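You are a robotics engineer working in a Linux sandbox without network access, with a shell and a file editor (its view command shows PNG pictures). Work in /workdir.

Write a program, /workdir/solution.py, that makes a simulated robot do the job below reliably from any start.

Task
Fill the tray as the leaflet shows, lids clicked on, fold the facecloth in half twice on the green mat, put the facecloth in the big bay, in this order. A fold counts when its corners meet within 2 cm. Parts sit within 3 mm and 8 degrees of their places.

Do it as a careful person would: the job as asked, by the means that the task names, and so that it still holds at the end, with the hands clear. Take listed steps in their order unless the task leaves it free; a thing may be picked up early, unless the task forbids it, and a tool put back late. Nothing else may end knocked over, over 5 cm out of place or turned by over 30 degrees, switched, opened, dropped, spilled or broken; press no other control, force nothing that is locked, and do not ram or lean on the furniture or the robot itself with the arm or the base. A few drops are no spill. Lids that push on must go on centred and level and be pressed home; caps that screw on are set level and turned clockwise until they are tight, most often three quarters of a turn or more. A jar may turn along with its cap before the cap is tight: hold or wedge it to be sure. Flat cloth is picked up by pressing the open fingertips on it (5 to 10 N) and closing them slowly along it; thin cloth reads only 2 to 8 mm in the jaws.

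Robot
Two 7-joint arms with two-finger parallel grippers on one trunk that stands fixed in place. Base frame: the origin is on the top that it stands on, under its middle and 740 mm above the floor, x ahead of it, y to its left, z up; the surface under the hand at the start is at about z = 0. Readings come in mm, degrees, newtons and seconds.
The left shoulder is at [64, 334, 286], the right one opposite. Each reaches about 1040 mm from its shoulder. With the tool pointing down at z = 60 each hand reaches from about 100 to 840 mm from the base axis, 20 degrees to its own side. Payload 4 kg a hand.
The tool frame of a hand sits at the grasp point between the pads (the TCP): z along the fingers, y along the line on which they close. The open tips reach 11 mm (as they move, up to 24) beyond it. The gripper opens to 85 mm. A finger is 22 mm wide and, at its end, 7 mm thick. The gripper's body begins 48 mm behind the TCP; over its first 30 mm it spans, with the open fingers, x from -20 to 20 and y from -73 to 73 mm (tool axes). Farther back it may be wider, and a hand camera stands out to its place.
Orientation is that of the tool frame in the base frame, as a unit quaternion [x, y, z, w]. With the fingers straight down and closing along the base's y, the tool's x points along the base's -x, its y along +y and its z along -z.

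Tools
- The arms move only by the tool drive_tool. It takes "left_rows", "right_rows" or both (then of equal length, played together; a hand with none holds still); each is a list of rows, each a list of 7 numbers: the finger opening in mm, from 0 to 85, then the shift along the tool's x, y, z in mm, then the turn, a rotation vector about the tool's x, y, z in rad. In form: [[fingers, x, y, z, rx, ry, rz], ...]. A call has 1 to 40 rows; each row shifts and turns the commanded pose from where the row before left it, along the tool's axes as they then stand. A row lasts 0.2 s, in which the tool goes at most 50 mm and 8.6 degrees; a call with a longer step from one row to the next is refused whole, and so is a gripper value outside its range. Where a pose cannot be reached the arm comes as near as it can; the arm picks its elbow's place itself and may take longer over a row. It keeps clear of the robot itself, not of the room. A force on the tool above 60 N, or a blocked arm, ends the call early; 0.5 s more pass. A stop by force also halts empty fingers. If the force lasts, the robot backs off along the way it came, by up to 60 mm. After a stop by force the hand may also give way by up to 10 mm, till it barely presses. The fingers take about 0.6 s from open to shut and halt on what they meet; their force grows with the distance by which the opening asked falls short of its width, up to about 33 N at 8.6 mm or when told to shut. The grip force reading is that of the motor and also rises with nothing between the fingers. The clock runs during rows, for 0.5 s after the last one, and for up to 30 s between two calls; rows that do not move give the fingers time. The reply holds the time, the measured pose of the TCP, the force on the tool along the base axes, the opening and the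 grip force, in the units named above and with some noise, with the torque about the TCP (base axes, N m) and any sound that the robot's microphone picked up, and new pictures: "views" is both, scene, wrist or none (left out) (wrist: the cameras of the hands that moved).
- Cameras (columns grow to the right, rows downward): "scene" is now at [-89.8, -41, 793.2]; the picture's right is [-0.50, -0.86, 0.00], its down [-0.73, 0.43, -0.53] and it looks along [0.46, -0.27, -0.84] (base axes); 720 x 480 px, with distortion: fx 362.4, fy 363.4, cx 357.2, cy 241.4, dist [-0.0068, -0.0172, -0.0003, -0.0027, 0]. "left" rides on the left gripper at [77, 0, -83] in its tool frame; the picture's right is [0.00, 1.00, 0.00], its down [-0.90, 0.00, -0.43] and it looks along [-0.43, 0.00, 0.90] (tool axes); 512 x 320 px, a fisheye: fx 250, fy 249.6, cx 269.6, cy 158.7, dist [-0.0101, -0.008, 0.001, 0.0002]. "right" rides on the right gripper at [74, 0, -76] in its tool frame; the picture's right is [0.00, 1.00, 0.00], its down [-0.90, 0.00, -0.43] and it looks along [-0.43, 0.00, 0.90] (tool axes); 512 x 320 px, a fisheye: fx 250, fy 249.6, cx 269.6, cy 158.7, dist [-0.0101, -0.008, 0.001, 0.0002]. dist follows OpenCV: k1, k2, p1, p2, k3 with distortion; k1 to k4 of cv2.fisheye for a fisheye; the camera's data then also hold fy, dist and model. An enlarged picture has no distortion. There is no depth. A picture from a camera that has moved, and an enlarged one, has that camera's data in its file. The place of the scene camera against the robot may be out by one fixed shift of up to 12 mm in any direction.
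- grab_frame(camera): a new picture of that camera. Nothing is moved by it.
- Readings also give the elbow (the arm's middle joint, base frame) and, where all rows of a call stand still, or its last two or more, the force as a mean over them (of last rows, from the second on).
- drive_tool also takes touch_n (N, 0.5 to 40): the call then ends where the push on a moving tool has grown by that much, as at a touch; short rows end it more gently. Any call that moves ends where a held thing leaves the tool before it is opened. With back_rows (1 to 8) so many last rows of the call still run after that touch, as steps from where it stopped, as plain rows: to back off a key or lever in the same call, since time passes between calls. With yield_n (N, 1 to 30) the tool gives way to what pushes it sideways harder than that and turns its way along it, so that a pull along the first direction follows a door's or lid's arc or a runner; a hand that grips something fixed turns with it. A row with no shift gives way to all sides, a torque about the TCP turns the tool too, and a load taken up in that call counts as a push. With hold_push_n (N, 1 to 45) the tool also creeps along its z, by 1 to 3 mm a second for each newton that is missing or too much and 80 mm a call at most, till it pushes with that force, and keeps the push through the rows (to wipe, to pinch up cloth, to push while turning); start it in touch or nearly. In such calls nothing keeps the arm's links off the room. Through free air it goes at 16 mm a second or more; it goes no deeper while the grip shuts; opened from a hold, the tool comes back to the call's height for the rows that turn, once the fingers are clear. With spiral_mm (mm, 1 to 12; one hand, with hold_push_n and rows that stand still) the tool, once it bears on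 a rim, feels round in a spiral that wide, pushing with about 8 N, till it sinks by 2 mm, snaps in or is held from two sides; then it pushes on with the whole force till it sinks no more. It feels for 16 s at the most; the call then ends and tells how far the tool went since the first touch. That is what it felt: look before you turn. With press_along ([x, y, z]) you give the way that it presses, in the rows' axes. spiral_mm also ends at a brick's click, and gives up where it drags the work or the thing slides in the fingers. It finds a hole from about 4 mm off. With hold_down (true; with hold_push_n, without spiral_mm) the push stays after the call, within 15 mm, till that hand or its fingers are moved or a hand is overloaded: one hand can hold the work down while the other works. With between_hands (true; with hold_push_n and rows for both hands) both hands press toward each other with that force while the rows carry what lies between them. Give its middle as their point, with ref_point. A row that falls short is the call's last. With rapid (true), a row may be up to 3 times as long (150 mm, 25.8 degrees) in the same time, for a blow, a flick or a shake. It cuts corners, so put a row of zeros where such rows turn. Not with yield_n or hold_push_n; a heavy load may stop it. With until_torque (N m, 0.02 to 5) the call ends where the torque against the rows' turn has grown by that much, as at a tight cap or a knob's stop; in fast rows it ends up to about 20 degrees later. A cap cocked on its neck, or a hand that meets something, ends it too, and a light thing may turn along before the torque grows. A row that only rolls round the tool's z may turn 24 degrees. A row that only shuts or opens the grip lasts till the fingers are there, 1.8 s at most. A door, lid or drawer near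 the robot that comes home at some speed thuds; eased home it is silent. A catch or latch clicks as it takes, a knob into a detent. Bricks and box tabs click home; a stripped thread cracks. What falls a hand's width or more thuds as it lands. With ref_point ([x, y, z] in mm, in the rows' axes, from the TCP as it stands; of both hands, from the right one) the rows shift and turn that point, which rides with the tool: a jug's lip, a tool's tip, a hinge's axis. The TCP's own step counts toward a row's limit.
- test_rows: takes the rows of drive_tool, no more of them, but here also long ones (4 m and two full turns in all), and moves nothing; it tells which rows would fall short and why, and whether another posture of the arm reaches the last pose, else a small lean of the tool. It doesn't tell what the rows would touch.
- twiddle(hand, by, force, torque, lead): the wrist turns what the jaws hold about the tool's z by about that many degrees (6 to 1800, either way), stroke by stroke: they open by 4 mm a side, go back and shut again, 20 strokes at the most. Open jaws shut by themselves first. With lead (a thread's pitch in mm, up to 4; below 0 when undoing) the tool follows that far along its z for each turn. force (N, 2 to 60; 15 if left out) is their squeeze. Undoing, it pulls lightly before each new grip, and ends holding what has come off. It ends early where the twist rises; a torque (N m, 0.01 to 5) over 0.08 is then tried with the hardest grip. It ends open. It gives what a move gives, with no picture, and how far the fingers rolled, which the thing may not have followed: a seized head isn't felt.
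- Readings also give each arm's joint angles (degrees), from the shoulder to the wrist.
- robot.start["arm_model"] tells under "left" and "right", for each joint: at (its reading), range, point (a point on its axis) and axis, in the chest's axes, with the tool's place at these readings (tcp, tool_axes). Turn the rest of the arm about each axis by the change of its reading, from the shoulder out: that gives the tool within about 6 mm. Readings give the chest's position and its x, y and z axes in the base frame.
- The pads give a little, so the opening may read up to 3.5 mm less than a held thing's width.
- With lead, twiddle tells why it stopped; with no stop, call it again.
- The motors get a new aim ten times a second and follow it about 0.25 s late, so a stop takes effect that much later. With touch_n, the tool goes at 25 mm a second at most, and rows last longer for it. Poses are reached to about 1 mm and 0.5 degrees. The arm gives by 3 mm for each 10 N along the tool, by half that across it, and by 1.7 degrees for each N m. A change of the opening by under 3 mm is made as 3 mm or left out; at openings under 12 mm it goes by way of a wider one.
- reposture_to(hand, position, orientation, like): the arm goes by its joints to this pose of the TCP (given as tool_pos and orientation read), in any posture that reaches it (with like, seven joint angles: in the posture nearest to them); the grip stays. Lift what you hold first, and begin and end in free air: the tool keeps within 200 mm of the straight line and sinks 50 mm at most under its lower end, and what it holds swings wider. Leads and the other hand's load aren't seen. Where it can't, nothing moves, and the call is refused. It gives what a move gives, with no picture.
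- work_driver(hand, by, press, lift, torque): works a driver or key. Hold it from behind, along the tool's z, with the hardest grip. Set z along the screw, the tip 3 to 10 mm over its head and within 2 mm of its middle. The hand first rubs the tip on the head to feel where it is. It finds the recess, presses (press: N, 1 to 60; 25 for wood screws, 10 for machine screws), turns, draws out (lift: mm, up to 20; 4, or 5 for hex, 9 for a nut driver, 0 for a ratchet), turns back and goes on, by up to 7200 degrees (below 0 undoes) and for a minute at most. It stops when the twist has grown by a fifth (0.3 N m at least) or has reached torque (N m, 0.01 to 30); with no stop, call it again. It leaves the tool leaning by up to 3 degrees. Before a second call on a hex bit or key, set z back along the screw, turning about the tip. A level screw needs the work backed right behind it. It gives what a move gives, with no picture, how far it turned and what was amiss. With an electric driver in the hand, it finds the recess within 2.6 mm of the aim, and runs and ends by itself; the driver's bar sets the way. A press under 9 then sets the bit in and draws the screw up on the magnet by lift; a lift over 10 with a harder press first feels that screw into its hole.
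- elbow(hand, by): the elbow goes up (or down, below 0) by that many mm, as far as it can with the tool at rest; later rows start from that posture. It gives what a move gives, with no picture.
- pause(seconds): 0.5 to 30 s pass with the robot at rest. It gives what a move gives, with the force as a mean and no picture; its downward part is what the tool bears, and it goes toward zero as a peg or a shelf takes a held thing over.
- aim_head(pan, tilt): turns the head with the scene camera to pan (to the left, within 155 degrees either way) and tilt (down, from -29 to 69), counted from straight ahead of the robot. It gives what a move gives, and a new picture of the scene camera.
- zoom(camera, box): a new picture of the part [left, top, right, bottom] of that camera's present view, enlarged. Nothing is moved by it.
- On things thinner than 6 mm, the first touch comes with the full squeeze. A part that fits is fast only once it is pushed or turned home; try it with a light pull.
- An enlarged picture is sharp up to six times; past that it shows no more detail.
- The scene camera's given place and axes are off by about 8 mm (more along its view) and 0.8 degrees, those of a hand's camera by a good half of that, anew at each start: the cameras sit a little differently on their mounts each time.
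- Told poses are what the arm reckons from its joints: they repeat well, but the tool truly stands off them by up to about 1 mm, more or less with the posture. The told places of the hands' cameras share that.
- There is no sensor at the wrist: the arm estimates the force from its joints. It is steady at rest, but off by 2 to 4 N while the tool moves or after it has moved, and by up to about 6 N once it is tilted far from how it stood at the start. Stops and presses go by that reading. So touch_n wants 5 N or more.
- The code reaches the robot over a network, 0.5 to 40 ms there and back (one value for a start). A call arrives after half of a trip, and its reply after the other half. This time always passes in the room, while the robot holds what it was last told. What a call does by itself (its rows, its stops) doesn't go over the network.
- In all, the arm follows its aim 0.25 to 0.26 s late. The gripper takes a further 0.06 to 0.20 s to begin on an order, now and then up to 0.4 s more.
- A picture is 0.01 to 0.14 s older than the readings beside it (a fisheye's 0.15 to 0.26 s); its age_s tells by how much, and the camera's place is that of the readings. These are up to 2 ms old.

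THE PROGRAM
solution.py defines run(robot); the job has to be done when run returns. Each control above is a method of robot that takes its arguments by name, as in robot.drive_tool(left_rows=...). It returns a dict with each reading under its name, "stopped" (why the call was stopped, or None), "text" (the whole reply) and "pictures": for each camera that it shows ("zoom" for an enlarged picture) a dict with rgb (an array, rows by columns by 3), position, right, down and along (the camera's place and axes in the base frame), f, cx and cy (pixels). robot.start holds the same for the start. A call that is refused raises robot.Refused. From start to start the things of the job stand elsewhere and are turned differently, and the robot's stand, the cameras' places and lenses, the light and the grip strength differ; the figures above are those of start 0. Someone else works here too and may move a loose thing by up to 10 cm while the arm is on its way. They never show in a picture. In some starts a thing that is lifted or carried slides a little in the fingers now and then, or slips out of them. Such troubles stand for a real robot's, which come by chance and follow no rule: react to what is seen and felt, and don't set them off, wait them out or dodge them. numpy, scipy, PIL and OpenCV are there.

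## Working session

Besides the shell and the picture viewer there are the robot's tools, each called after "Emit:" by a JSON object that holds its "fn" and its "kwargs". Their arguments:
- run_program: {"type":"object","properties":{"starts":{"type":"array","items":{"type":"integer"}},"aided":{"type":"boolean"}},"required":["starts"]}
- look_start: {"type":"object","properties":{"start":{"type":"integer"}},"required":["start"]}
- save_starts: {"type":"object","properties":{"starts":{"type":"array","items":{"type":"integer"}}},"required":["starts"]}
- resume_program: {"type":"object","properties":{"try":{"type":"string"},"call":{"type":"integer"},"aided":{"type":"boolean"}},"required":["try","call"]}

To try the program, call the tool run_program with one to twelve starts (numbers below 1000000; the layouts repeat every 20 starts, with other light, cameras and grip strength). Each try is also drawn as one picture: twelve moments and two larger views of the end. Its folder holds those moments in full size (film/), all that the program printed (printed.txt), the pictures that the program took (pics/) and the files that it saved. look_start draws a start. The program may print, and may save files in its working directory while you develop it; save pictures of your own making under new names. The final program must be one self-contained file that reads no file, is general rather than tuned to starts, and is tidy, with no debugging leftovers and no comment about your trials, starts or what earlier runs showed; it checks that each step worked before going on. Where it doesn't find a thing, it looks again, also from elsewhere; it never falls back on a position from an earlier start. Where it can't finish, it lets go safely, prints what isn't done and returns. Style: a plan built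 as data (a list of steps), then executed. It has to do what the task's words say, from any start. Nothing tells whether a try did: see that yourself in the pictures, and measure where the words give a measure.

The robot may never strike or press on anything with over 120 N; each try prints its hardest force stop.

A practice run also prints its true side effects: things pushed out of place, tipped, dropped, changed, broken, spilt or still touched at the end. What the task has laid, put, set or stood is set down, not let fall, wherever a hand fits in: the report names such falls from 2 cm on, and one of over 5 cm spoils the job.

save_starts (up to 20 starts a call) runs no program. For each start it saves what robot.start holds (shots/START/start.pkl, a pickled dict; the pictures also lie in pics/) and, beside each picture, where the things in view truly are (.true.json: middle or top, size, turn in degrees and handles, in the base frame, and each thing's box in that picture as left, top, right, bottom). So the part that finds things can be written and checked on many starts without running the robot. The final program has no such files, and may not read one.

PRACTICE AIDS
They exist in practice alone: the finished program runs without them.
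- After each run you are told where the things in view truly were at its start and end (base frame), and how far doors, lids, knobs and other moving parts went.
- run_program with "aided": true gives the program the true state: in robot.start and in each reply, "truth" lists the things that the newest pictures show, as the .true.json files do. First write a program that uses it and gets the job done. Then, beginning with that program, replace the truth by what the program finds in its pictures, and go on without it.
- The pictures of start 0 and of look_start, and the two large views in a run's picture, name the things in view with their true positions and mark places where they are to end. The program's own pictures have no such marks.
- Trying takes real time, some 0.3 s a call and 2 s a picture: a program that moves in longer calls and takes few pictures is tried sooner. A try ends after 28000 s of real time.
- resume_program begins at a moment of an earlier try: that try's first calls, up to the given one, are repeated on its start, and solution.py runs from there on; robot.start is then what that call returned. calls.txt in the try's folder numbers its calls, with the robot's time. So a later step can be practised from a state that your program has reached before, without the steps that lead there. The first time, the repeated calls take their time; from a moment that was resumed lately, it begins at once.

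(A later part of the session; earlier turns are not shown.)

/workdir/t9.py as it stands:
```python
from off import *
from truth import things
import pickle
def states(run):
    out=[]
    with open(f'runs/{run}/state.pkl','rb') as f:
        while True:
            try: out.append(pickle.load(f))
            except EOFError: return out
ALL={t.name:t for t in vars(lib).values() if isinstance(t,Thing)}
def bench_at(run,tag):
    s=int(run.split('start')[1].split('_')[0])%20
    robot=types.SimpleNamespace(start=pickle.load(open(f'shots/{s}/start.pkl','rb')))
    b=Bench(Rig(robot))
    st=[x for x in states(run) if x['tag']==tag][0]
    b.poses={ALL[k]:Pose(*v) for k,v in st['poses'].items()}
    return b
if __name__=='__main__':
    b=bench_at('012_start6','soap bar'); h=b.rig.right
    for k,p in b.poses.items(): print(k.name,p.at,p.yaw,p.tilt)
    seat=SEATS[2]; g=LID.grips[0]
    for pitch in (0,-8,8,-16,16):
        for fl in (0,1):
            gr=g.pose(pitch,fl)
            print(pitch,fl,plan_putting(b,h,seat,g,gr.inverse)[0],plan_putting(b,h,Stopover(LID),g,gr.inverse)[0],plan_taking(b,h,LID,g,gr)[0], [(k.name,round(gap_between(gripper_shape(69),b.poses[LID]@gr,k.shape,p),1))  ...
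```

```bash
cd /workdir; python3 cl.py 035_start172 035_start182; grep -n "stage\|corner\|pinch\|led" runs/035_start182/log.txt | cut -c1-230 | sed -n 20,60p
```

```text
== 035_start172 
 see31 .24 S0 PL w4.4 0:19 >short7 >  | see38 .52 PR w6.8 2:9 > > 
 see49 .3 PL w8.8 0:81 > >short13short14 lay307 >  | see60 .41 PL w4.8 1:16 > >short30short32 lay272 > 
 see72 .65 S1 PL w4.4 0:19 PR w4.4 3:20 > >  | see86 .74 S-1 PL w4.4 1:18 PR w4.4 2:11 > > > 
 see104 .72 S1 PL w4.4 0:19 PR w4.4 3:20 > >  | see118 .78 S-1 PL w6.1 1:19 PR w8.5 2:10 > > > 
 see133 .73 S1 PL w4.4 0:18 PR w4.4 3:20 > >  | see148 .78 S-1 PL w4.4 1:20 PR w4.4 2:17 > > > > > GAP 6 64.5 true [9 57 288 291 296 299] n174 PL w11.2 1:68 PR w7.1 3:121 > > GAP 6 4.5 true [6 8 293 295 298 299] n189 PR w7.5 2:51 > > GAP 12 30.19 true [4 8 8 12 15 20] n205 PR w9.9 3:128 > > GAP 12 28.95 true [8 8 10 11 17 19] n217 PR w11.2 3:128 > > GAP 12 27.76 true [8 9 11 11 17 18] n230 PR w8.8 3:93 > > 
 see244 .25 S0 PL w0.3 0:60  | see252 .24 PL w0.0 0:106 if time.time()-T0>CAP[0]: raise TimeoutError TimeoutError
== 035_start182 
 see31 .24 S0 PL w4.3 0:53 > >  | see38 .5 PR w5.7 2:20 > > 
 see49 .53 PL w4.9 0:83 > > lay327 >  | see60 .37 PL w5.9 1:20 > >short45short46 lay242 > 
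 see72 .72 S1 PL w4.1 0:23 PR w4.1 3:26 > >  | see87 .73 S-1 PL w5.1 1:14 PR w4.3 2:8 > > > 
 see104 .69 S1 PL w3.5 0:26 PR w4.1 3:26 > >  | see118 .67 S-1 PL w10.0 1:15 PR w3.5 2:15 > > > 
 see134 .63 S1 PL w8.4 0:21 PR w4.3 3:17 > > >  | see149 .72 S-1 PL w4.3 1:21 PR w3.5 2:15 > > > 
 see167 .67 S1 PL w4.3 0:35 PR w4.1 3:16 > >  | see181 .7 S-1 PL w4.1 1:21 PR w4.1 2:10 > > > 
 see199 .66 S0 PR w4.1 3:16 > >  | see208 .41 PL w5.9 1:41 > > lay335 > 
 see219 .5 PL w6.5 2:19 > >short49short50 lay235 >  | see231 .54 S0 PR w4.9 1:22 > > if time.time()-T0>CAP[0]: raise TimeoutError TimeoutError
45:  led (4.1, 1) (3.5, 1) n79 T[[-130,-3,246],[-117,-35,12],[174,10,24],[160,4,235]] D[236 295 212 290] open 0.12 top 276.0 l0:25 r3:31
46:  led (4.1, 1) (3.5, 0) n80 T[[-131,188,65],[-117,-10,6],[176,4,3],[161,194,53]] D[208 294 197 292] open 0.68 top 93.0 l0:25 r3:32
49:stage 0 -1 None [88. 34. 36. 48. -20. 103. -107.] [-30. 16. -6. 96. 2. 68. 8.]
51:  pinch left [-102.6 -12.7] way 93 face 2 lean 8 z 3.8 w 5.1 n90 T[[-126,193,15],[-113,27,14],[172,1,3],[156,221,5]] D[167 286 221 284] open 0.69 top 43.0 l1:14
53:  pinch right [162.5 1.6] way 95 face 5 lean 12 z 5.2 w 4.3 n93 T[[-126,193,15],[-113,27,15],[166,43,5],[156,220,5]] D[167 279 177 284] open 0.65 top 43.0 l1:14 r2:8
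54:  led (2.7, 0) (3.2, 2) n94 T[[-105,165,15],[-121,163,278],[163,161,266],[151,248,18]] D[264 285 263 270] open 0.2 top 285.0 l1:8 r2:13
55:  led (2.7, 1) (3.2, 1) n95 T[[-92,137,3],[-121,-24,129],[163,-23,121],[166,160,4]] D[207 284 217 259] open 0.64 top 138.0 l1:7 r2:12
56:  corner left [-115.2 144.3] n96 T[[-92,137,3],[-121,-24,129],[163,-23,121],[166,160,4]] D[207 284 217 259] open 0.64 top 138.0 l1:7 r2:12
57:  corner right [167.6 160.1] n97 T[[-92,137,3],[-121,-24,129],[163,-24,120],[166,160,4]] D[207 284 217 259] open 0.63 top 138.0 l1:7 r2:12
58:  led (2.7, 0) (3.2, 0) n98 T[[-92,136,3],[-121,-22,80],[161,-25,71],[166,160,4]] D[179 282 197 259] open 0.66 top 88.0 l1:7 r2:12
60:stage 0 1 None [86. 34. 30. 47. -17. 102. -108.] [-18. 16. 9. 96. -3. 68. 13.]
62:  pinch left [-98.2 118.2] way -99 face -9 lean 0 z 7.0 w 3.5 n107 T[[-93,101,1],[-130,19,9],[166,18,16],[157,165,4]] D[90 296 149 258] open 0.65 top 27.0 l0:26
64:  pinch right [153.7 149.] way -93 face -3 lean 8 z 4.1 w 4.1 n110 T[[-93,101,1],[-130,19,9],[165,21,16],[157,134,3]] D[90 294 115 252] open 0.62 top 28.0 l0:26 r3:26
65:  led (3.5, 1) (4.1, 2) n111 T[[-100,23,238],[-149,-35,56],[145,-35,23],[156,1,233]] D[197 296 213 257] open 0.19 top 273.0 l0:42 r3:31
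66:  led (3.5, 1) (4.1, 0) n112 T[[-100,212,56],[-152,42,3],[143,4,3],[157,192,52]] D[185 297 194 258] open 0.64 top 91.0 l0:41 r3:31
68:stage 0 -1 None [84. 34. 26. 47. -14. 102. -110.] [-14. 16. 15. 97. -4. 68. 15.]
70:  pinch left [-135.6 41.3] way 84 face -7 lean 2 z 2.6 w 10.0 n121 T[[-99,214,6],[-146,83,2],[137,3,3],[163,214,4]] D[139 294 213 262] open 0.63 top 39.0 l1:15
72:  pinch right [130.7 6.7] way 81 face -9 lean 16 z 4.5 w 3.5 n124 T[[-97,216,6],[-146,83,2],[141,35,1],[164,207,4]] D[142 291 173 261] open 0.59 top 39.0 l1:15 r2:15
73:  led (10.5, 1) (3.5, 1) n125 T[[-100,146,69],[-129,161,275],[162,152,262],[154,128,23]] D[209 291 240 259] open 0.25 top 290.0 l1:15 r2:18
74:  led (10.5, 0) (3.5, 1) n126 T[[-109,113,4],[-129,-26,127],[161,-34,117],[147,153,5]] D[187 290 219 259] open 0.58 top 146.0 l1:15 r2:18
75:  led (10.5, 0) (3.5, 0) n127 T[[-109,113,4],[-129,-26,78],[160,-33,66],[147,152,5]] D[159 290 195 259] open 0.6 top 95.0 l1:15 r2:18
78:stage 1 1 None [83. 33. 24. 47. -13. 102. -111.] [-26. 16. -1. 96. 0. 68. 10.]
80:  pinch left [-106.7 93.6] way -85 face 6 lean 0 z 3.7 w 8.4 n137 T[[-105,73,2],[-142,23,25],[148,60,10],[142,152,4]] D[67 293 92 259] open 0.57 top 27.0 l0:21
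82:  pinch right [136.8 138.2] way -85 face 5 lean 8 z 5.7 w 4.3 n140 T[[-106,72,2],[-142,21,25],[148,62,11],[146,114,2]] D[67 293 53 255] open 0.52 top 29.0 l0:20 r3:17
83:  led (7.6, 0) (4.1, 2) n141 T[[-110,5,245],[-162,-14,45],[132,-28,11],[151,-4,247]] D[207 296 238 262] open 0.14 top 287.0 l0:25 r3:18
84:  led (7.6, 5) (4.1, 6) n142 T[[-119,8,247],[-163,-23,43],[131,-21,14],[157,-3,248]] D[211 296 236 276] open 0.1 top 283.0 l0:25 r3:18
85:  led (7.6, 2) (4.1, 2) n143 T[[-117,200,67],[-165,27,3],[131,-6,3],[156,187,65]] D[191 298 205 273] open 0.65 top 101.0 l0:25 r3:18
87:stage 1 -1 None [82. 33. 20. 47. -11. 102. -112.] [-21. 16. 6. 96. -2. 68. 12.]
89:  pinch left [-148.3 25.9] way 85 face -5 lean 2 z 3.4 w 4.3 n152 T[[-122,200,13],[-160,54,3],[128,-6,3],[114,256,3]] D[151 294 263 243] open 0.69 top 43.0 l1:21
91:  pinch right [118.2 -3.5] way 83 face -7 lean 16 z 5.6 w 3.5 n155 T[[-122,200,13],[-160,54,3],[130,27,1],[114,256,3]] D[151 291 230 243] open 0.65 top 43.0 l1:21 r2:15
92:  led (4.1, 0) (3.5, 1) n156 T[[-107,191,48],[-130,151,264],[163,151,263],[153,204,24]] D[221 293 245 262] open 0.18 top 289.0 l1:23 r2:20
93:  led (4.1, 0) (3.5, 1) n157 T[[-105,134,4],[-128,-35,118],[164,-34,118],[152,168,6]] D[205 292 231 260] open 0.65 top 145.0 l1:22 r2:18
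94:  corner left [-105. 135.] n158 T[[-105,134,4],[-128,-35,118],[164,-34,118],[152,168,6]] D[205 292 231 260] open 0.65 top 145.0 l1:22 r2:18
95:  corner right [152.3 169.8] n159 T[[-105,134,4],[-128,-35,118],[164,-34,118],[152,168,6]] D[205 292 231 260] open 0.65 top 145.0 l1:22 r2:18
96:  led (4.1, 0) (3.5, 0) n160 T[[-105,134,4],[-127,-36,68],[162,-33,67],[152,168,6]] D[183 289 211 260] open 0.64 top 93.0 l1:22 r2:18
99:stage 2 1 None [80. 33. 16. 47. -9. 101. -113.] [-25. 16. -0. 96. 0. 68. 10.]
101:  pinch left [-100. 110.5] way -104 face -14 lean 0 z 6.6 w 4.3 n170 T[[-117,105,15],[-135,18,9],[158,36,12],[144,169,6]] D[88 293 134 269] open 0.64 top 22.0 l0:35
103:  pinch right [142. 154.2] way -85 face 5 lean 4 z 3.8 w 4.1 n173 T[[-118,106,13],[-134,16,9],[157,41,11],[150,130,2]] D[91 292 90 269] open 0.58 top 24.0 l0:35 r3:16
104:  led (4.3, 0) (4.1, 2) n174 T[[-110,28,243],[-164,-39,70],[124,-22,10],[157,-4,247]] D[193 294 240 269] open 0.17 top 273.0 l0:43 r3:17
105:  led (4.3, 2) (4.1, 0) n175 T[[-109,219,62],[-165,50,7],[124,-11,3],[158,187,64]] D[186 296 210 269] open 0.65 top 91.0 l0:42 r3:18
107:stage 2 -1 None [79. 33. 13. 46. -7. 102. -114.] [-21. 16. 6. 96. -1. 68. 12.]
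```

```bash
cd /workdir; cat fh.py; python3 fh.py 033 034 035 2>&1 | tail -90
```

```text
"""fold 1: what is seen while held against the outcome"""
from t9 import *
import re
def T(l):
    m=re.search(r'T(\[\[.*?\]\])',l); return np.array(eval(m[1]),float) if m else None
N=lambda l:int(re.search(r' n(\d+)',l)[1])
pt=lambda l:np.array(re.search(r'\[(.*?)\]',l)[1].split(),float)
rows=[]
for f in sorted(sum((glob.glob(f'runs/{r}*/log.txt') for r in sys.argv[1:]),[])):
    L=[l for l in open(f).read().split('\n') if not l.startswith('   lines')]; run=f.split('/')[1]; vs=None
    for i,l in enumerate(L):
        if not (l.startswith('  gap left') and L[i-1].startswith('  corner right') and L[i-2].startswith('  corner left')): continue
        if vs is None:
            vs={v.n:v for v in load(run)}; b=bench_at(run,'stage')
        g=re.findall(r'\b[lr](\d):(\d+)',L[i-1]); tl,tr=int(g[0][0]),int(g[1][0]); bl=(2*tl-tr)%4; br=(2*tr-tl)%4
        c=T(L[i+1]); h=T(L[i-1])
        if c is None: continue
        x=unit((c[br]-c[bl])*[1,1,0]); R=np.array([x,[-x[1],x[0],0],[0,0,1]])
        s=max(k for k in range(i) if L[k].startswith('  see')); c0=T(L[s]); P=[k for k in range(s,i) if L[k].startswith('  pinch')]
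        for side,(t,bo) in enumerate(((tl,bl),(tr,br))):
            D=[]
            for k in (i-8+side,i-5+side,i-2+side):
                try: v=vs[N(L[k])]
                except Exception: D.append(0); continue
                sp=Spread(b,[v],7); o=(sp.outline[sp.sure]-T(L[k])[bo])@R.T; o=o[(abs(o[:,0]*(1-2*side)-35)<15)&(o[:,1]<-100)]
                D.append(-np.median(o[:,1]) if len(o) else 0)
            tip=R@(b.poses[MAT].inverse@(v.tool@[0,0,24])-h[bo])
            rows.append((side,(R@(c[t]-c[bo]))[1],f"{run[:3]} {run[9:]} p {(pt(L[P[side]])-c0[t,:2])[1]:3.0f} t {float(L[P[side]-1].split()[1]):4.1f} w {re.search(r' w (\S+)',L[P[side]])[1]} depth {D[0]:3.0f} {D[1]:3.0f} {D[2]:3.0f} tip {tip[0]:3.0f} {tip[1]:3.0f} held {(R@(h[t]-h[bo])-tip).round().astype(int)} off {(R@(c[t]-c[bo]))[:2].round().astype(int)} n{v.n}"))
for s,_,r in sorted(rows): print('LR'[s],r)
L 034 168 p   5 t  1.8 w 6.1 depth 144 144 146 tip   8 -50 held [-17 -15  -7] off [ 10 -73] n108
L 034 171 p   4 t  2.1 w 4.3 depth 144 149 147 tip   9 -49 held [-16 -15  -6] off [  1 -70] n110
L 033 150 p   2 t  4.1 w 4.0 depth 143 139 139 tip   7 -39 held [-9  0  1] off [ -4 -57] n150
L 035 172 p   0 t  1.4 w 4.4 depth 146   0   0 tip   4 -46 held [-11 -14  -8] off [  3 -57] n166
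L 034 169 p   4 t  1.5 w 3.9 depth   0   0   0 tip   5 -47 held [-11 -15  -7] off [  1 -50] n109
L 035 180 p  -1 t  2.1 w 4.3 depth 145   0   0 tip  -5 -52 held [-10   0   1] off [-11 -22] n218
L 035 175 p  -6 t  0.5 w 4.4 depth   0   0   0 tip   1 -47 held [-11  -1   1] off [-10 -18] n105
L 035 176 p  -6 t  0.2 w 6.7 depth   0   0   0 tip   5 -51 held [-14  -1   2] off [-11 -17] n105
L 035 183 p  -5 t  0.1 w 6.1 depth   0   0   0 tip   5 -49 held [-11   0   2] off [ -7 -17] n105
L 035 175 p  -4 t  0.2 w 4.4 depth   0   0   0 tip   5 -49 held [-14  -1   3] off [ -8 -17] n206
L 035 174 p  -1 t  0.1 w 5.9 depth   0   0   0 tip   6 -49 held [-14  -1   4] off [ -7 -16] n105
L 035 183 p  -8 t  0.4 w 4.3 depth   0   0 156 tip   7 -51 held [-11  -1   2] off [ -2 -15] n216
L 035 179 p  -2 t  1.8 w 6.7 depth 160 155 154 tip   9 -57 held [-13  -3   6] off [-10 -14] n105
L 035 180 p  -3 t  0.6 w 4.3 depth   0   0   0 tip   5 -53 held [-15  -1   4] off [-11 -12] n105
L 035 177 p  -1 t  1.4 w 5.9 depth   0   0   0 tip   4 -47 held [-11  -1   5] off [ -5 -10] n160
L 035 181 p  -3 t  0.0 w 4.8 depth   0   0   0 tip   5 -47 held [-9 -1  1] off [ -4 -10] n239
L 035 173 p  -2 t  0.3 w 4.5 depth   0   0   0 tip   8 -48 held [-14   0   7] off [-6 -7] n141
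L 034 161 p  -2 t  0.2 w 4.0 depth   0   0   0 tip   2 -49 held [-14  -2   5] off [-11  -7] n109
L 034 163 p  -2 t  0.3 w 4.1 depth 157 153 154 tip   7 -52 held [-16  -2   1] off [-11  -6] n110
L 034 158 p   0 t -0.6 w 4.4 depth 156 155   0 tip   7 -50 held [-15  -1   6] off [-10  -5] n111
L 034 162 p   3 t  1.9 w 4.0 depth 152 148 149 tip   6 -50 held [-10 -14  -7] off [-4 -4] n110
L 035 181 p   0 t  0.0 w 4.8 depth   0   0   0 tip   5 -46 held [-9 -1  4] off [-6 -3] n106
L 034 157 p   8 t  2.2 w 4.5 depth 142 141 141 tip   8 -52 held [-15 -17  -5] off [-6 -2] n109
L 033 144 p  -2 t  0.7 w 6.3 depth   0   0   0 tip   8 -38 held [-14  -1   6] off [-4  1] n134
L 033 152 p  -2 t  1.3 w 6.9 depth   0 148 149 tip   7 -41 held [-11  -1   2] off [-6  5] n103
L 033 149 p  -1 t  1.3 w 4.5 depth 145 143 141 tip  13 -42 held [ -9 -14  -8] off [3 6] n101
L 033 151 p  -2 t  0.4 w 6.5 depth 148 148 149 tip  10 -43 held [-7  0  7] off [-4  6] n101
L 033 155 p   0 t  0.2 w 4.5 depth 144 141 141 tip  11 -40 held [ -4 -13  -8] off [1 7] n101
L 033 148 p  -2 t  0.2 w 6.1 depth 147   0 145 tip   5 -36 held [-7 -2  3] off [-3  7] n100
L 033 153 p  -1 t  0.2 w 4.3 depth 150 150 149 tip  11 -39 held [-13  -1   0] off [-2  8] n101
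L 033 146 p  -1 t  0.5 w 6.8 depth 143 140 139 tip  13 -38 held [-13  -1   5] off [1 9] n101
L 033 154 p  -1 t  0.6 w 7.6 depth 152 147 146 tip   9 -41 held [-6 -2  4] off [ 0 10] n101
L 033 145 p  -1 t  1.4 w 6.1 depth 139 138 140 tip   7 -54 held [-11  -3   0] off [ 0 14] n133
R 033 150 p -18 t  4.8 w 4.3 depth 143 140 139 tip -15 -42 held [-12  -6  -5] off [-26 -57] n151
R 034 171 p  -1 t  2.7 w 4.0 depth 152 152 149 tip -20 -43 held [ 14 -10  -6] off [ -5 -56] n111
R 035 175 p  -8 t  1.8 w 4.8 depth   0 156 156 tip -25 -46 held [10  0  2] off [-15 -11] n106
R 035 180 p  -4 t  2.0 w 4.3 depth 154 153 155 tip -20 -46 held [ 9 -1  2] off [-13 -10] n106
R 035 183 p  -4 t  1.9 w 7.2 depth 153 149 150 tip -21 -49 held [14 -1  2] off [-6 -9] n106
R 035 183 p  -8 t  2.0 w 4.0 depth 149 148 147 tip -21 -46 held [14 -1  4] off [-8 -7] n217
R 035 175 p  -7 t  1.9 w 3.6 depth 150 151 152 tip -24 -42 held [ 9 -1  1] off [-17  -5] n207
R 035 174 p  -3 t  1.4 w 4.0 depth 154 153 154 tip -22 -48 held [ 3 -1  0] off [-18  -5] n106
R 035 180 p  -7 t  1.9 w 4.1 depth 154 148 147 tip -26 -46 held [ 6 -1  1] off [-15  -4] n219
R 035 176 p  -4 t  2.8 w 7.6 depth 154 150 150 tip -22 -47 held [14 -1  3] off [-11  -3] n106
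R 035 177 p  -1 t  1.9 w 4.5 depth 154 153 153 tip -24 -47 held [ 8 -2  4] off [-9 -1] n161
R 035 173 p  -2 t  1.8 w 4.5 depth 151 152 153 tip -21 -48 held [ 9 -2  5] off [-10   0] n142
R 035 181 p  -1 t  2.4 w 4.3 depth 152 154 154 tip -22 -48 held [ 10 -12  -7] off [-15   1] n240
R 034 161 p   2 t  3.3 w 5.3 depth 149 150 151 tip -21 -49 held [ 15 -12  -5] off [-11   2] n110
R 035 181 p  -1 t  2.9 w 4.3 depth 152 153 152 tip -24 -46 held [ 11 -14  -5] off [-17   3] n107
R 035 172 p  -1 t  2.6 w 4.4 depth 151 153 154 tip -21 -48 held [ 15 -10  -6] off [-8  3] n167
R 034 158 p  -3 t  2.5 w 6.5 depth 148 150 149 tip -18 -45 held [  6 -11  -8] off [-8  4] n112
R 034 157 p   1 t  3.6 w 4.5 depth 152 153 152 tip -19 -46 held [ 15 -11  -6] off [-9  4] n110
R 035 179 p  -1 t  2.0 w 4.1 depth 153 151 150 tip -19 -44 held [  3 -15  -5] off [-22   5] n106
R 034 163 p   3 t  3.0 w 4.4 depth 150 151 150 tip -18 -46 held [ 12 -13  -7] off [-10   5] n111
R 034 162 p   2 t  3.3 w 4.0 depth 151 151 150 tip -23 -47 held [ 16 -13  -6] off [-12   5] n111
R 033 145 p  -2 t  1.3 w 6.7 depth 155 157 157 tip  -6 -37 held [ 5 -1 -1] off [-7  6] n134
R 034 169 p   2 t  3.1 w 3.9 depth 149 149 150 tip -25 -47 held [ 15 -12  -7] off [-13   6] n110
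R 033 152 p  -1 t  2.5 w 6.9 depth 150 150 151 tip -14 -41 held [  7 -11  -7] off [-10   7] n104
R 033 148 p  -1 t  3.2 w 4.5 depth 150 149 148 tip -14 -40 held [ 14 -14  -4] off [-1  8] n101
R 034 168 p  -0 t  3.0 w 6.5 depth 152 152 151 tip -18 -45 held [ 12 -10  -7] off [-13   8] n109
R 033 151 p  -1 t  3.2 w 4.4 depth 149 146 147 tip -15 -42 held [ 12 -12  -7] off [-6  8] n102
R 033 146 p  -2 t  3.2 w 4.4 depth 149 146 146 tip -16 -43 held [19 -6 -5] off [ 1 10] n102
R 033 154 p   1 t  3.6 w 4.6 depth 147 146 145 tip  -9 -38 held [ 13 -11  -7] off [ 0 10] n102
R 033 149 p   2 t  3.2 w 3.8 depth 146 142 142 tip -15 -40 held [21 -9 -4] off [ 2 11] n102
R 033 144 p  -2 t  2.2 w 4.4 depth 148 145 146 tip -14 -40 held [ 12 -10  -7] off [-6 12] n135
R 033 155 p   3 t  3.4 w 3.8 depth 145 141 141 tip -17 -38 held [ 17 -15  -4] off [-5 12] n102
R 033 153 p   3 t  3.3 w 4.0 depth 147 142 143 tip -12 -39 held [ 14 -14  -5] off [-2 13] n102
```

```bash
cd /workdir; cat fe.py; python3 fe.py 032 033 034 035 2>&1 | tail -50
```

```text
"""fold-2 pinch geometry against the truth"""
import sys,re,glob,numpy as np,itertools
def T(l):
    m=re.search(r'T(\[\[.*?\]\])',l); return np.array(eval(m[1]),float) if m else None
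rows=[]
for f in sorted(sum((glob.glob(f'runs/{r}*/log.txt') for r in sys.argv[1:]),[])):
    L=open(f).read().split('\n'); seen=set()
    for i,l in enumerate(L):
        if not l.startswith('GAP 12'): continue
        j=max(k for k in range(i) if L[k].startswith('  led') and len(re.findall(r'\b[lr](\d):(\d+)',L[k]))==2 and int(re.findall(r'\b[lr](\d):(\d+)',L[k])[0][1])<50); g=re.findall(r'\b[lr](\d):(\d+)',L[j])
        tl,tr=int(g[0][0]),int(g[1][0]); bl=(2*tl-tr)%4; br=(2*tr-tl)%4
        p=max(k for k in range(i) if L[k].startswith('  pinch'))
        if p in seen: continue
        seen.add(p)
        c0=next(T(L[k]) for k in range(p-1,0,-1) if T(L[k]) is not None); c1=next(T(L[k]) for k in range(i,0,-1) if T(L[k]) is not None)
        x=(c0[br]-c0[bl])[:2]; x/=np.linalg.norm(x); R=np.array([x,[-x[1],x[0]]])
        pt=lambda l:np.array(re.search(r'\[(.*?)\]',l)[1].split(),float)
        k=next(k for k in range(p,i) if L[k].startswith('  corner'))
        if 'None' in L[k][:20]: continue
        cs=pt(L[k]); P=R@(pt(L[p])-c0[br,:2]); ref=R@(cs-c1[bl,:2]); end=58.5 if '029' in f else 56.5
        B=R@(c1[br,:2]-cs); Tr=R@(c1[tr,:2]-cs)
        rows.append((P[0],f"{f[5:8]} {f.split('start')[1][:3]} p-BR {P[0]:3.0f} {P[1]+60:3.0f} TR-BR {(R@(c0[tr]-c0[br])[:2])[0]:3.0f} t {float(L[p-1].split()[1]):4.1f} w {re.search(r' w (\S+)',L[p])[1]} cz BR {T(L[p])[br,2]:2.0f} TR {T(L[p])[tr,2]:2.0f} ref-BL {ref[0]:3.0f} {ref[1]:3.0f} | BR-ref {B[0]:3.0f} {B[1]:3.0f} (y+p {B[1]+P[1]+60:3.0f}) TR-ref {Tr[0]:3.0f}"))
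for _,r in sorted(rows): print(r)
Traceback (most recent call last):
  File "/workdir/fe.py", line 18, in <module>
    k=next(k for k in range(p,i) if L[k].startswith('  corner'))
StopIteration
```

```bash
cd /workdir; cat fc.py; python3 fc.py 029 032 033 034 035 2>&1 | tail -50; cat fg.py; python3 fg.py 029 032 034 035
```

```text
"""fold-2 analysis: corners relative to the lowest one; x toward the spine, y beyond the hem"""
import sys,re,glob,numpy as np,itertools
def T(l):
    m=re.search(r'T(\[\[.*?\]\])',l); return np.array(eval(m[1]),float) if m else None
mp=lambda c:max(np.linalg.norm((a-b)[:2]) for a,b in itertools.combinations(c,2))
for f in sorted(sum((glob.glob(f'runs/{r}*/log.txt') for r in sys.argv[1:]),[])):
    L=open(f).read().split('\n')
    for i,l in enumerate(L):
        if not l.startswith('GAP 12'): continue
        j=max(k for k in range(i) if L[k].startswith('  led') and len(re.findall(r'\b[lr](\d):(\d+)',L[k]))==2 and int(re.findall(r'\b[lr](\d):(\d+)',L[k])[0][1])<50); g=re.findall(r'\b[lr](\d):(\d+)',L[j])
        tl,tr=int(g[0][0]),int(g[1][0]); bl=(2*tl-tr)%4; br=(2*tr-tl)%4
        p=max(k for k in range(i) if L[k].startswith('  pinch'))
        c0=next(T(L[k]) for k in range(p-1,0,-1) if T(L[k]) is not None); c1=next(T(L[k]) for k in range(i,0,-1) if T(L[k]) is not None)
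        h=T(L[max(k for k in range(i) if L[k].startswith('  led'))])
        x=(c0[br]-c0[bl])[:2]; x/=np.linalg.norm(x); R=np.array([x,[-x[1],x[0]]])
        r=lambda c,a,b,R=R:'%3.0f %3.0f'%tuple(R@(c[a]-c[b])[:2])
        out=f"{f[5:8]} {f.split('start')[1].split('/')[0]} f1 L {r(c0,tl,bl)} R {r(c0,tr,br)} | w {re.search(r' w (\S+)',L[p])[1]} held TR {r(h,tr,bl)} BR {r(h,br,bl)} | TL {r(c1,tl,bl)} TR {r(c1,tr,bl)} BR {r(c1,br,bl)} z {c1[tr,2]:.0f} {c1[br,2]:.0f} max {mp(c1):2.0f} meas {float(l.split()[2]):2.0f}"
        for k in range(i+1,len(L)):
            if L[k].startswith(('GAP','stage')): break
            if L[k].startswith('STOWED'):
                c2=next(T(L[q]) for q in range(k,0,-1) if T(L[q]) is not None); E=np.eye(2)
                out+=f" | TL {r(c2,tl,bl,E)} TR {r(c2,tr,bl,E)} BR {r(c2,br,bl,E)} max {mp(c2):2.0f} meas {float(L[k].split()[1]):2.0f}"; break
        print(out)
032 143 f1 L  -3  -7 R -13   0 | w 7.0 held TR  27 -14 BR  79 -23 | TL  -4  -6 TR  -7 -18 BR   4 -13 z 14 20 max 19 meas 10 | TL   1  -5 TR  -1 -21 BR  12 -15 max 21 meas 19
033 144 f1 L  -4   2 R  -5  11 | w 9.2 held TR  60  -3 BR  68 -16 | TL  -5   2 TR -17   4 BR  -5  -1 z 13 20 max 17 meas 13
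033 144 f1 L  -4   2 R  -5  11 | w 9.2 held TR  60  -3 BR  68 -16 | TL  -5   2 TR -17   3 BR  -4  -1 z 13 20 max 17 meas 12 | TL  -3   1 TR  -8   0 BR   6  -4 max 15 meas 14
033 145 f1 L  -2  13 R  -4   6 | w 7.5 held TR  40  22 BR  84   1 | TL  -2  16 TR   6  25 BR  21  22 z 6 19 max 30 meas 24
033 145 f1 L  -2  13 R  -4   6 | w 7.5 held TR  40  22 BR  84   1 | TL  -3  15 TR   6  24 BR  21  21 z 5 18 max 29 meas 23 | TL   5  15 TR  15  22 BR  35  17 max 39 meas 32
033 146 f1 L   1   9 R   0   9 | w 7.7 held TR  65  14 BR  76   1 | TL   1   9 TR  -4  18 BR  15  14 z 12 21 max 21 meas 18
033 146 f1 L   1   9 R   0   9 | w 7.7 held TR  65  14 BR  76   1 | TL   1   8 TR  -5  17 BR  14  14 z 12 21 max 20 meas 18 | TL   0   9 TR   1  17 BR  22  14 max 26 meas 22
033 148 f1 L  -2   6 R  -0   9 | w 8.3 held TR  65   6 BR  72  -3 | TL  -2   6 TR  -9  13 BR  10   6 z 15 21 max 20 meas 17
033 148 f1 L  -2   6 R  -0   9 | w 8.3 held TR  65   6 BR  72  -3 | TL  -2   6 TR  -9  12 BR  10   8 z 14 20 max 19 meas 16 | TL   0   5 TR   0   8 BR  19   8 max 21 meas 19
033 149 f1 L   3   5 R   3  10 | w 7.0 held TR  66   5 BR  70  -7 | TL   3   6 TR  -9   8 BR  12   2 z 15 21 max 22 meas 20
033 149 f1 L   3   5 R   3  10 | w 7.0 held TR  66   5 BR  70  -7 | TL   2   6 TR  -9   8 BR  12   2 z 15 21 max 22 meas 21 | TL   4   6 TR  -7   8 BR  21   5 max 28 meas 25
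033 150 f1 L  -9 -66 R  14 -53 | w 8.8 held TR   5 -21 BR  78  44 | TL  -5 -69 TR  -4 -20 BR  45  49 z 15 3 max 128 meas 14
033 150 f1 L  -9 -66 R  14 -53 | w 8.8 held TR   5 -21 BR  78  44 | TL  -7 -69 TR  -3 -20 BR  47  51 z 14 3 max 132 meas 14 | TL   6 -70 TR   1 -27 BR  37  48 max 122 meas 15
033 151 f1 L  -2   6 R  -5   8 | w 8.5 held TR  69   6 BR  83 -29 | TL  -4   7 TR  31  15 BR  64   4 z 44 39 max 68 meas 80
033 151 f1 L  -2   6 R  -5   8 | w 8.5 held TR  69   6 BR  83 -29 | TL  -3   5 TR -16   3 BR  77   3 z 13 31 max 93 meas 58 | TL  -3   6 TR -13   5 BR   2   2 max 15 meas 15
033 152 f1 L  -5   4 R  -7   7 | w 9.3 held TR  53   7 BR  67  -7 | TL  -6   7 TR  -3   7 BR   7   4 z 16 24 max 14 meas 14
033 152 f1 L  -5   4 R  -7   7 | w 9.3 held TR  53   7 BR  67  -7 | TL  -6   7 TR  -2   8 BR   8   6 z 16 24 max 14 meas 12 | TL   3   6 TR   5   5 BR  20   6 max 21 meas 21
033 153 f1 L  -1   7 R   1  12 | w 8.4 held TR  70   9 BR  76  -3 | TL  -2   7 TR  -8  15 BR  11  10 z 14 20 max 19 meas 16
033 153 f1 L  -1   7 R   1  12 | w 8.4 held TR  70   9 BR  76  -3 | TL  -2   7 TR  -8  15 BR  11  13 z 14 20 max 19 meas 16 | TL  -1   7 TR  -1  12 BR  16   4 max 19 meas 16
033 154 f1 L  -0   9 R   1   9 | w 8.4 held TR  69  13 BR  71   5 | TL   1  10 TR  -5  15 BR  15  10 z 15 21 max 20 meas 18
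033 154 f1 L  -0   9 R   1   9 | w 8.4 held TR  69  13 BR  71   5 | TL   1  10 TR  -4  15 BR  16  13 z 15 20 max 21 meas 19 | TL   1  10 TR   1  14 BR  20   7 max 21 meas 21
033 155 f1 L  -0   6 R   2   5 | w 7.0 held TR  66   5 BR  68  -1 | TL  -0   6 TR -14   7 BR   8   5 z 15 22 max 22 meas 20
033 155 f1 L  -0   6 R   2   5 | w 7.0 held TR  66   5 BR  68  -1 | TL  -0   6 TR -13   6 BR   8   5 z 15 22 max 21 meas 20 | TL   5   8 TR -11   6 BR  17   8 max 28 meas 26
034 157 f1 L  -6  -2 R  -9   4 | w 8.0 held TR  63  -3 BR  79 -22 | TL  -5   1 TR -17   1 BR  -8  -0 z 14 20 max 17 meas 13
034 157 f1 L  -6  -2 R  -9   4 | w 8.0 held TR  63  -3 BR  79 -22 | TL  -5   1 TR -18   1 BR  -9  -1 z 13 20 max 18 meas 12
034 157 f1 L  -6  -2 R  -9   4 | w 8.0 held TR  63  -3 BR  79 -22 | TL  -5   1 TR -15   1 BR  -0   3 z 15 20 max 15 meas 14 | TL   0  -3 TR  -8  -3 BR   7   1 max 16 meas 15
034 158 f1 L -10  -5 R  -8   4 | w 7.7 held TR  72  -1 BR  80 -12 | TL  -8  -5 TR -15   2 BR  -2   2 z 13 23 max 15 meas 12
034 158 f1 L -10  -5 R  -8   4 | w 7.7 held TR  72  -1 BR  80 -12 | TL  -8  -5 TR -15   3 BR  -3   3 z 12 23 max 15 meas 12
034 158 f1 L -10  -5 R  -8   4 | w 7.7 held TR  72  -1 BR  80 -12 | TL  -8  -5 TR -12   2 BR   4   2 z 14 23 max 16 meas 16 | TL  -3  -3 TR  -6   4 BR  11   7 max 17 meas 16
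034 161 f1 L -11  -7 R -11   2 | w 7.7 held TR  47  -3 BR  74 -28 | TL -11  -8 TR -16  -7 BR -11  -8 z 13 19 max 17 meas  8
034 161 f1 L -11  -7 R -11   2 | w 7.7 held TR  47  -3 BR  74 -28 | TL -11  -8 TR -16  -7 BR -11  -8 z 12 19 max 17 meas  7
034 161 f1 L -11  -7 R -11   2 | w 7.7 held TR  47  -3 BR  74 -28 | TL -11  -8 TR -16  -8 BR  -8  -8 z 13 20 max 18 meas 10 | TL  -7  -6 TR -13  -6 BR  -1  -7 max 14 meas 11
034 162 f1 L  -4  -4 R -12   5 | w 7.9 held TR  68   2 BR  82 -15 | TL  -5  -5 TR   2   2 BR  12  -0 z 19 24 max 18 meas 16
034 162 f1 L  -4  -4 R -12   5 | w 7.9 held TR  68   2 BR  82 -15 | TL  -4  -4 TR   3   3 BR  13   2 z 18 24 max 18 meas 15
034 162 f1 L  -4  -4 R -12   5 | w 7.9 held TR  68   2 BR  82 -15 | TL  -4  -4 TR   2   3 BR  17   4 z 20 23 max 22 meas 19 | TL  -1  -5 TR  15   3 BR  30   6 max 33 meas 29
034 163 f1 L -11  -6 R -10   5 | w 8.1 held TR  62  -4 BR  66 -10 | TL  -8  -6 TR -10  -4 BR   7  -4 z 16 21 max 17 meas 17
034 163 f1 L -11  -6 R -10   5 | w 8.1 held TR  62  -4 BR  66 -10 | TL  -8  -6 TR -10  -4 BR   7  -4 z 16 21 max 17 meas 17
034 163 f1 L -11  -6 R -10   5 | w 8.1 held TR  62  -4 BR  66 -10 | TL  -8  -6 TR -10  -4 BR   7  -4 z 16 21 max 17 meas 16 | TL  -1  -2 TR  -1   0 BR  19   5 max 21 meas 20
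034 169 f1 L   1 -50 R -13   6 | w 8.1 held TR  54  -1 BR  95 -19 | TL   1 -54 TR  14  -3 BR  20  -3 z 9 15 max 54 meas 22
034 169 f1 L   1 -50 R -13   6 | w 8.1 held TR  54  -1 BR  95 -19 | TL  -0 -54 TR  14  -3 BR  20  -3 z 9 15 max 55 meas 21
034 169 f1 L   1 -50 R -13   6 | w 8.1 held TR  54  -1 BR  95 -19 | TL  -0 -57 TR  15  -3 BR  23  -3 z 9 14 max 59 meas 23 | TL   4 -58 TR  19  -9 BR  26  -7 max 58 meas 29
035 172 f1 L  -4  -7 R   1  -5 | w 7.5 held TR  73 -14 BR  84 -16 | TL  -4  -7 TR -15 -14 BR   0  -8 z 21 24 max 21 meas 30
035 172 f1 L   7  -4 R   6 -15 | w 9.9 held TR  13 -13 BR   9   2 | TL   7  -5 TR  14 -14 BR   9   3 z 20 23 max 20 meas 29
035 172 f1 L   5  -7 R  -1 -18 | w 11.2 held TR  10 -15 BR  12   3 | TL   5  -6 TR   9 -14 BR  10   4 z 21 22 max 18 meas 28
035 173 f1 L  -6  -7 R -10   0 | w 10.9 held TR  51  -2 BR  74 -11 | TL  -7  -5 TR  -5  -6 BR   7  -2 z 15 24 max 14 meas 17
035 177 f1 L  -5 -10 R  -9  -1 | w 7.7 held TR  65  -6 BR  79 -14 | TL  -5 -11 TR -15  -8 BR  -6  -4 z 14 19 max 17 meas 21
035 177 f1 L  10   6 R   9  -2 | w 10.5 held TR  17  -3 BR   6   2 | TL  11   6 TR  17  -2 BR   5   2 z 14 19 max 17 meas 20
035 177 f1 L  13   1 R   9  -9 | w 10.8 held TR  15  -6 BR   6   4 | TL  13   1 TR  15  -6 BR   6   4 z 14 20 max 16 meas 19
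035 180 f1 L -11 -12 R -13 -10 | w 7.2 held TR  28 -17 BR  73 -24 | TL -10 -12 TR  -9 -22 BR   0 -11 z 15 20 max 24 meas 22
035 181 f1 L  -6  -3 R -17   3 | w 8.9 held TR  34   1 BR  78 -14 | TL  -6  -3 TR  -2  -4 BR   8   0 z 15 20 max 14 meas 14 | TL   0  -3 TR   7  -8 BR  20  -3 max 20 meas 20
"""stow analysis: x offsets (toward the spine) of TL,TR,BR from BL before the pinch, after it, held at the end, released"""
import sys,re,glob,numpy as np,itertools
def T(l):
    m=re.search(r'T(\[\[.*?\]\])',l); return np.array(eval(m[1]),float) if m else None
for f in sorted(sum((glob.glob(f'runs/{r}*/log.txt') for r in sys.argv[1:]),[])):
    L=open(f).read().split('\n')
    for i,l in enumerate(L):
        if not l.startswith(('STOWED','SMOOTHED 12')): continue
        j=max(k for k in range(i) if L[k].startswith('  led') and len(re.findall(r'\b[lr](\d):(\d+)',L[k]))==2 and int(re.findall(r'\b[lr](\d):(\d+)',L[k])[0][1])<50); g=re.findall(r'\b[lr](\d):(\d+)',L[j])
        tl,tr=int(g[0][0]),int(g[1][0]); bl=(2*tl-tr)%4; br=(2*tr-tl)%4
        p=max(k for k in range(i) if L[k].startswith('  pinch'))
        cs=[next(T(L[k]) for k in range(p-1,0,-1) if T(L[k]) is not None),T(L[p])]+[T(L[k]) for k in range(p,i) if L[k].startswith('  led')]+[next(T(L[k]) for k in range(i,0,-1) if T(L[k]) is not None)]
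        print(f[5:8],f.split('start')[1][:3],l[:4],'t',L[p-1].split()[1],'w',re.search(r' w (\S+)',L[p])[1],'BLmove %3.0f'%(cs[1][bl,0]-cs[0][bl,0]),' | '.join(' '.join('%3.0f'%(c[k,0]-c[bl,0]) for k in (tl,tr,br)) for c in cs if c is not None),'z',cs[-1][[bl,tl,tr,br],2].astype(int))
029 101 STOW t 5.67 w 9.9 BLmove   3  -7 -18  -9 |  -8 -19  -8 |  -2 -14  -2 |  -2 -14  -2 z [11 16 21 34]
029 102 STOW t 5.25 w 8.7 BLmove   0  -5   2   5 |  -4   2   6 |  -3   6  14 |  -4   5  13 z [11 21 17 26]
029 104 STOW t 5.11 w 8.7 BLmove   0  -7  -6   1 |  -6  -6   3 |   0  -3   6 |   0  -3   8 z [13 19 24 31]
029 105 STOW t 5.56 w 11.6 BLmove   1   0  -8  -5 |  -1  -9  -5 |   0  -3   1 |   0  -3   0 z [11 17 22 29]
029 107 STOW t 4.9 w 8.5 BLmove   1  -7 -22  -8 |  -7 -21  -8 |  -4 -19  -5 |  -4 -19  -6 z [11 15 17 26]
029 110 STOW t 5.56 w 9.6 BLmove   1  -8 -20 -10 |  -8 -20  -8 |  -1 -13   7 |  -2 -13   6 z [11 16 17 28]
029 112 STOW t 5.46 w 11.2 BLmove  -1  -6  -5  10 |  -7  -5  10 |   0   3  17 |   0   2  18 z [11 17 24 32]
029 115 STOW t 5.7 w 14.7 BLmove   1   2  -1  16 |   2  -2  14 |   5   4  20 |   5   4  20 z [11 18 26 37]
029 117 STOW t 5.08 w 9.2 BLmove   2  -5  -1   8 |  -7  -3   7 |  -1  -1   8 |  -1  -1  10 z [11 17 22 28]
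032 132 SMOO t 5.46 w 8.4 BLmove   0   0 -20  -6 |   0 -19  -3 |   0 -19  -5 |  -1 -14   0 |  -2 -15   1 z [ 3 11 12 22]
032 132 STOW t 4.58 w 8.4 BLmove  -2  -2 -15   1 |   0 -14   4 |   5  -3  15 |   4  -4  14 z [11 18 22 29]
032 135 SMOO t 5.15 w 8.7 BLmove  -1  -9 -11  -4 | -10 -10  -1 |  -9 -13  -6 |  -9 -10   0 |  -8  -9   1 z [ 3 12 17 27]
032 136 STOW t 5.35 w 11.2 BLmove   0   0 -11  -2 |   0 -12   0 |  -1  -7   6 |  -1  -7   7 z [11 16 23 29]
032 138 SMOO t 5.09 w 8.0 BLmove   5  -7 -15  -3 |  -9 -17  -5 | -10 -19  -9 |  -9 -17  -5 |  -9 -18  -5 z [ 4 10 14 21]
032 140 SMOO t 5.56 w 9.2 BLmove   1   2 -12  15 |   2 -10  16 |   2 -12  12 |   2  -7  19 |   2  -7  19 z [ 3  8 20 26]
032 140 SMOO t 4.98 w 8.4 BLmove   0   1 -13   1 |   0 -14   2 |   0 -15  -2 |   0 -11   4 |   0 -12   4 z [ 3 10 16 24]
032 142 STOW t 5.97 w 9.6 BLmove   0  -3  -7   6 |  -4  -6   6 |  -2  -2  11 |  -2  -2  12 z [11 16 21 27]
032 143 STOW t 5.46 w 9.9 BLmove   1  -4  -7   4 |  -4  -8   3 |   1  -1  11 |   1  -1  12 z [14 19 23 28]
034 157 STOW t 5.87 w 10.8 BLmove   2  -5 -15   0 |  -6 -17  -1 |   0  -8   7 |   0  -8   7 z [11 17 23 28]
034 158 STOW t 5.84 w 8.8 BLmove   2  -8 -12   4 |  -8 -12   3 |  -3  -6  11 |  -3  -6  11 z [11 16 21 30]
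034 161 STOW t 5.66 w 8.8 BLmove   0 -11 -16  -8 |  -9 -15  -5 |  -7 -11   0 |  -7 -13  -1 z [11 16 22 28]
034 162 STOW t 5.65 w 8.9 BLmove  -3  -4   2  17 |  -3   3  18 |  -1  16  31 |  -1  15  30 z [12 18 24 30]
034 163 STOW t 5.76 w 9.2 BLmove   1  -8 -10   7 |  -8  -9   8 |  -1  -1  16 |  -1  -1  19 z [11 17 24 30]
034 169 STOW t 5.54 w 9.2 BLmove  -1   0  15  23 |   0  15  22 |   5  20  27 |   4  19  26 z [12 38 17 22]
035 181 STOW t 5.58 w 11.3 BLmove   1  -6  -2   8 |  -5  -1   9 |   0   6  20 |   0   7  20 z [12 19 23 28]
```

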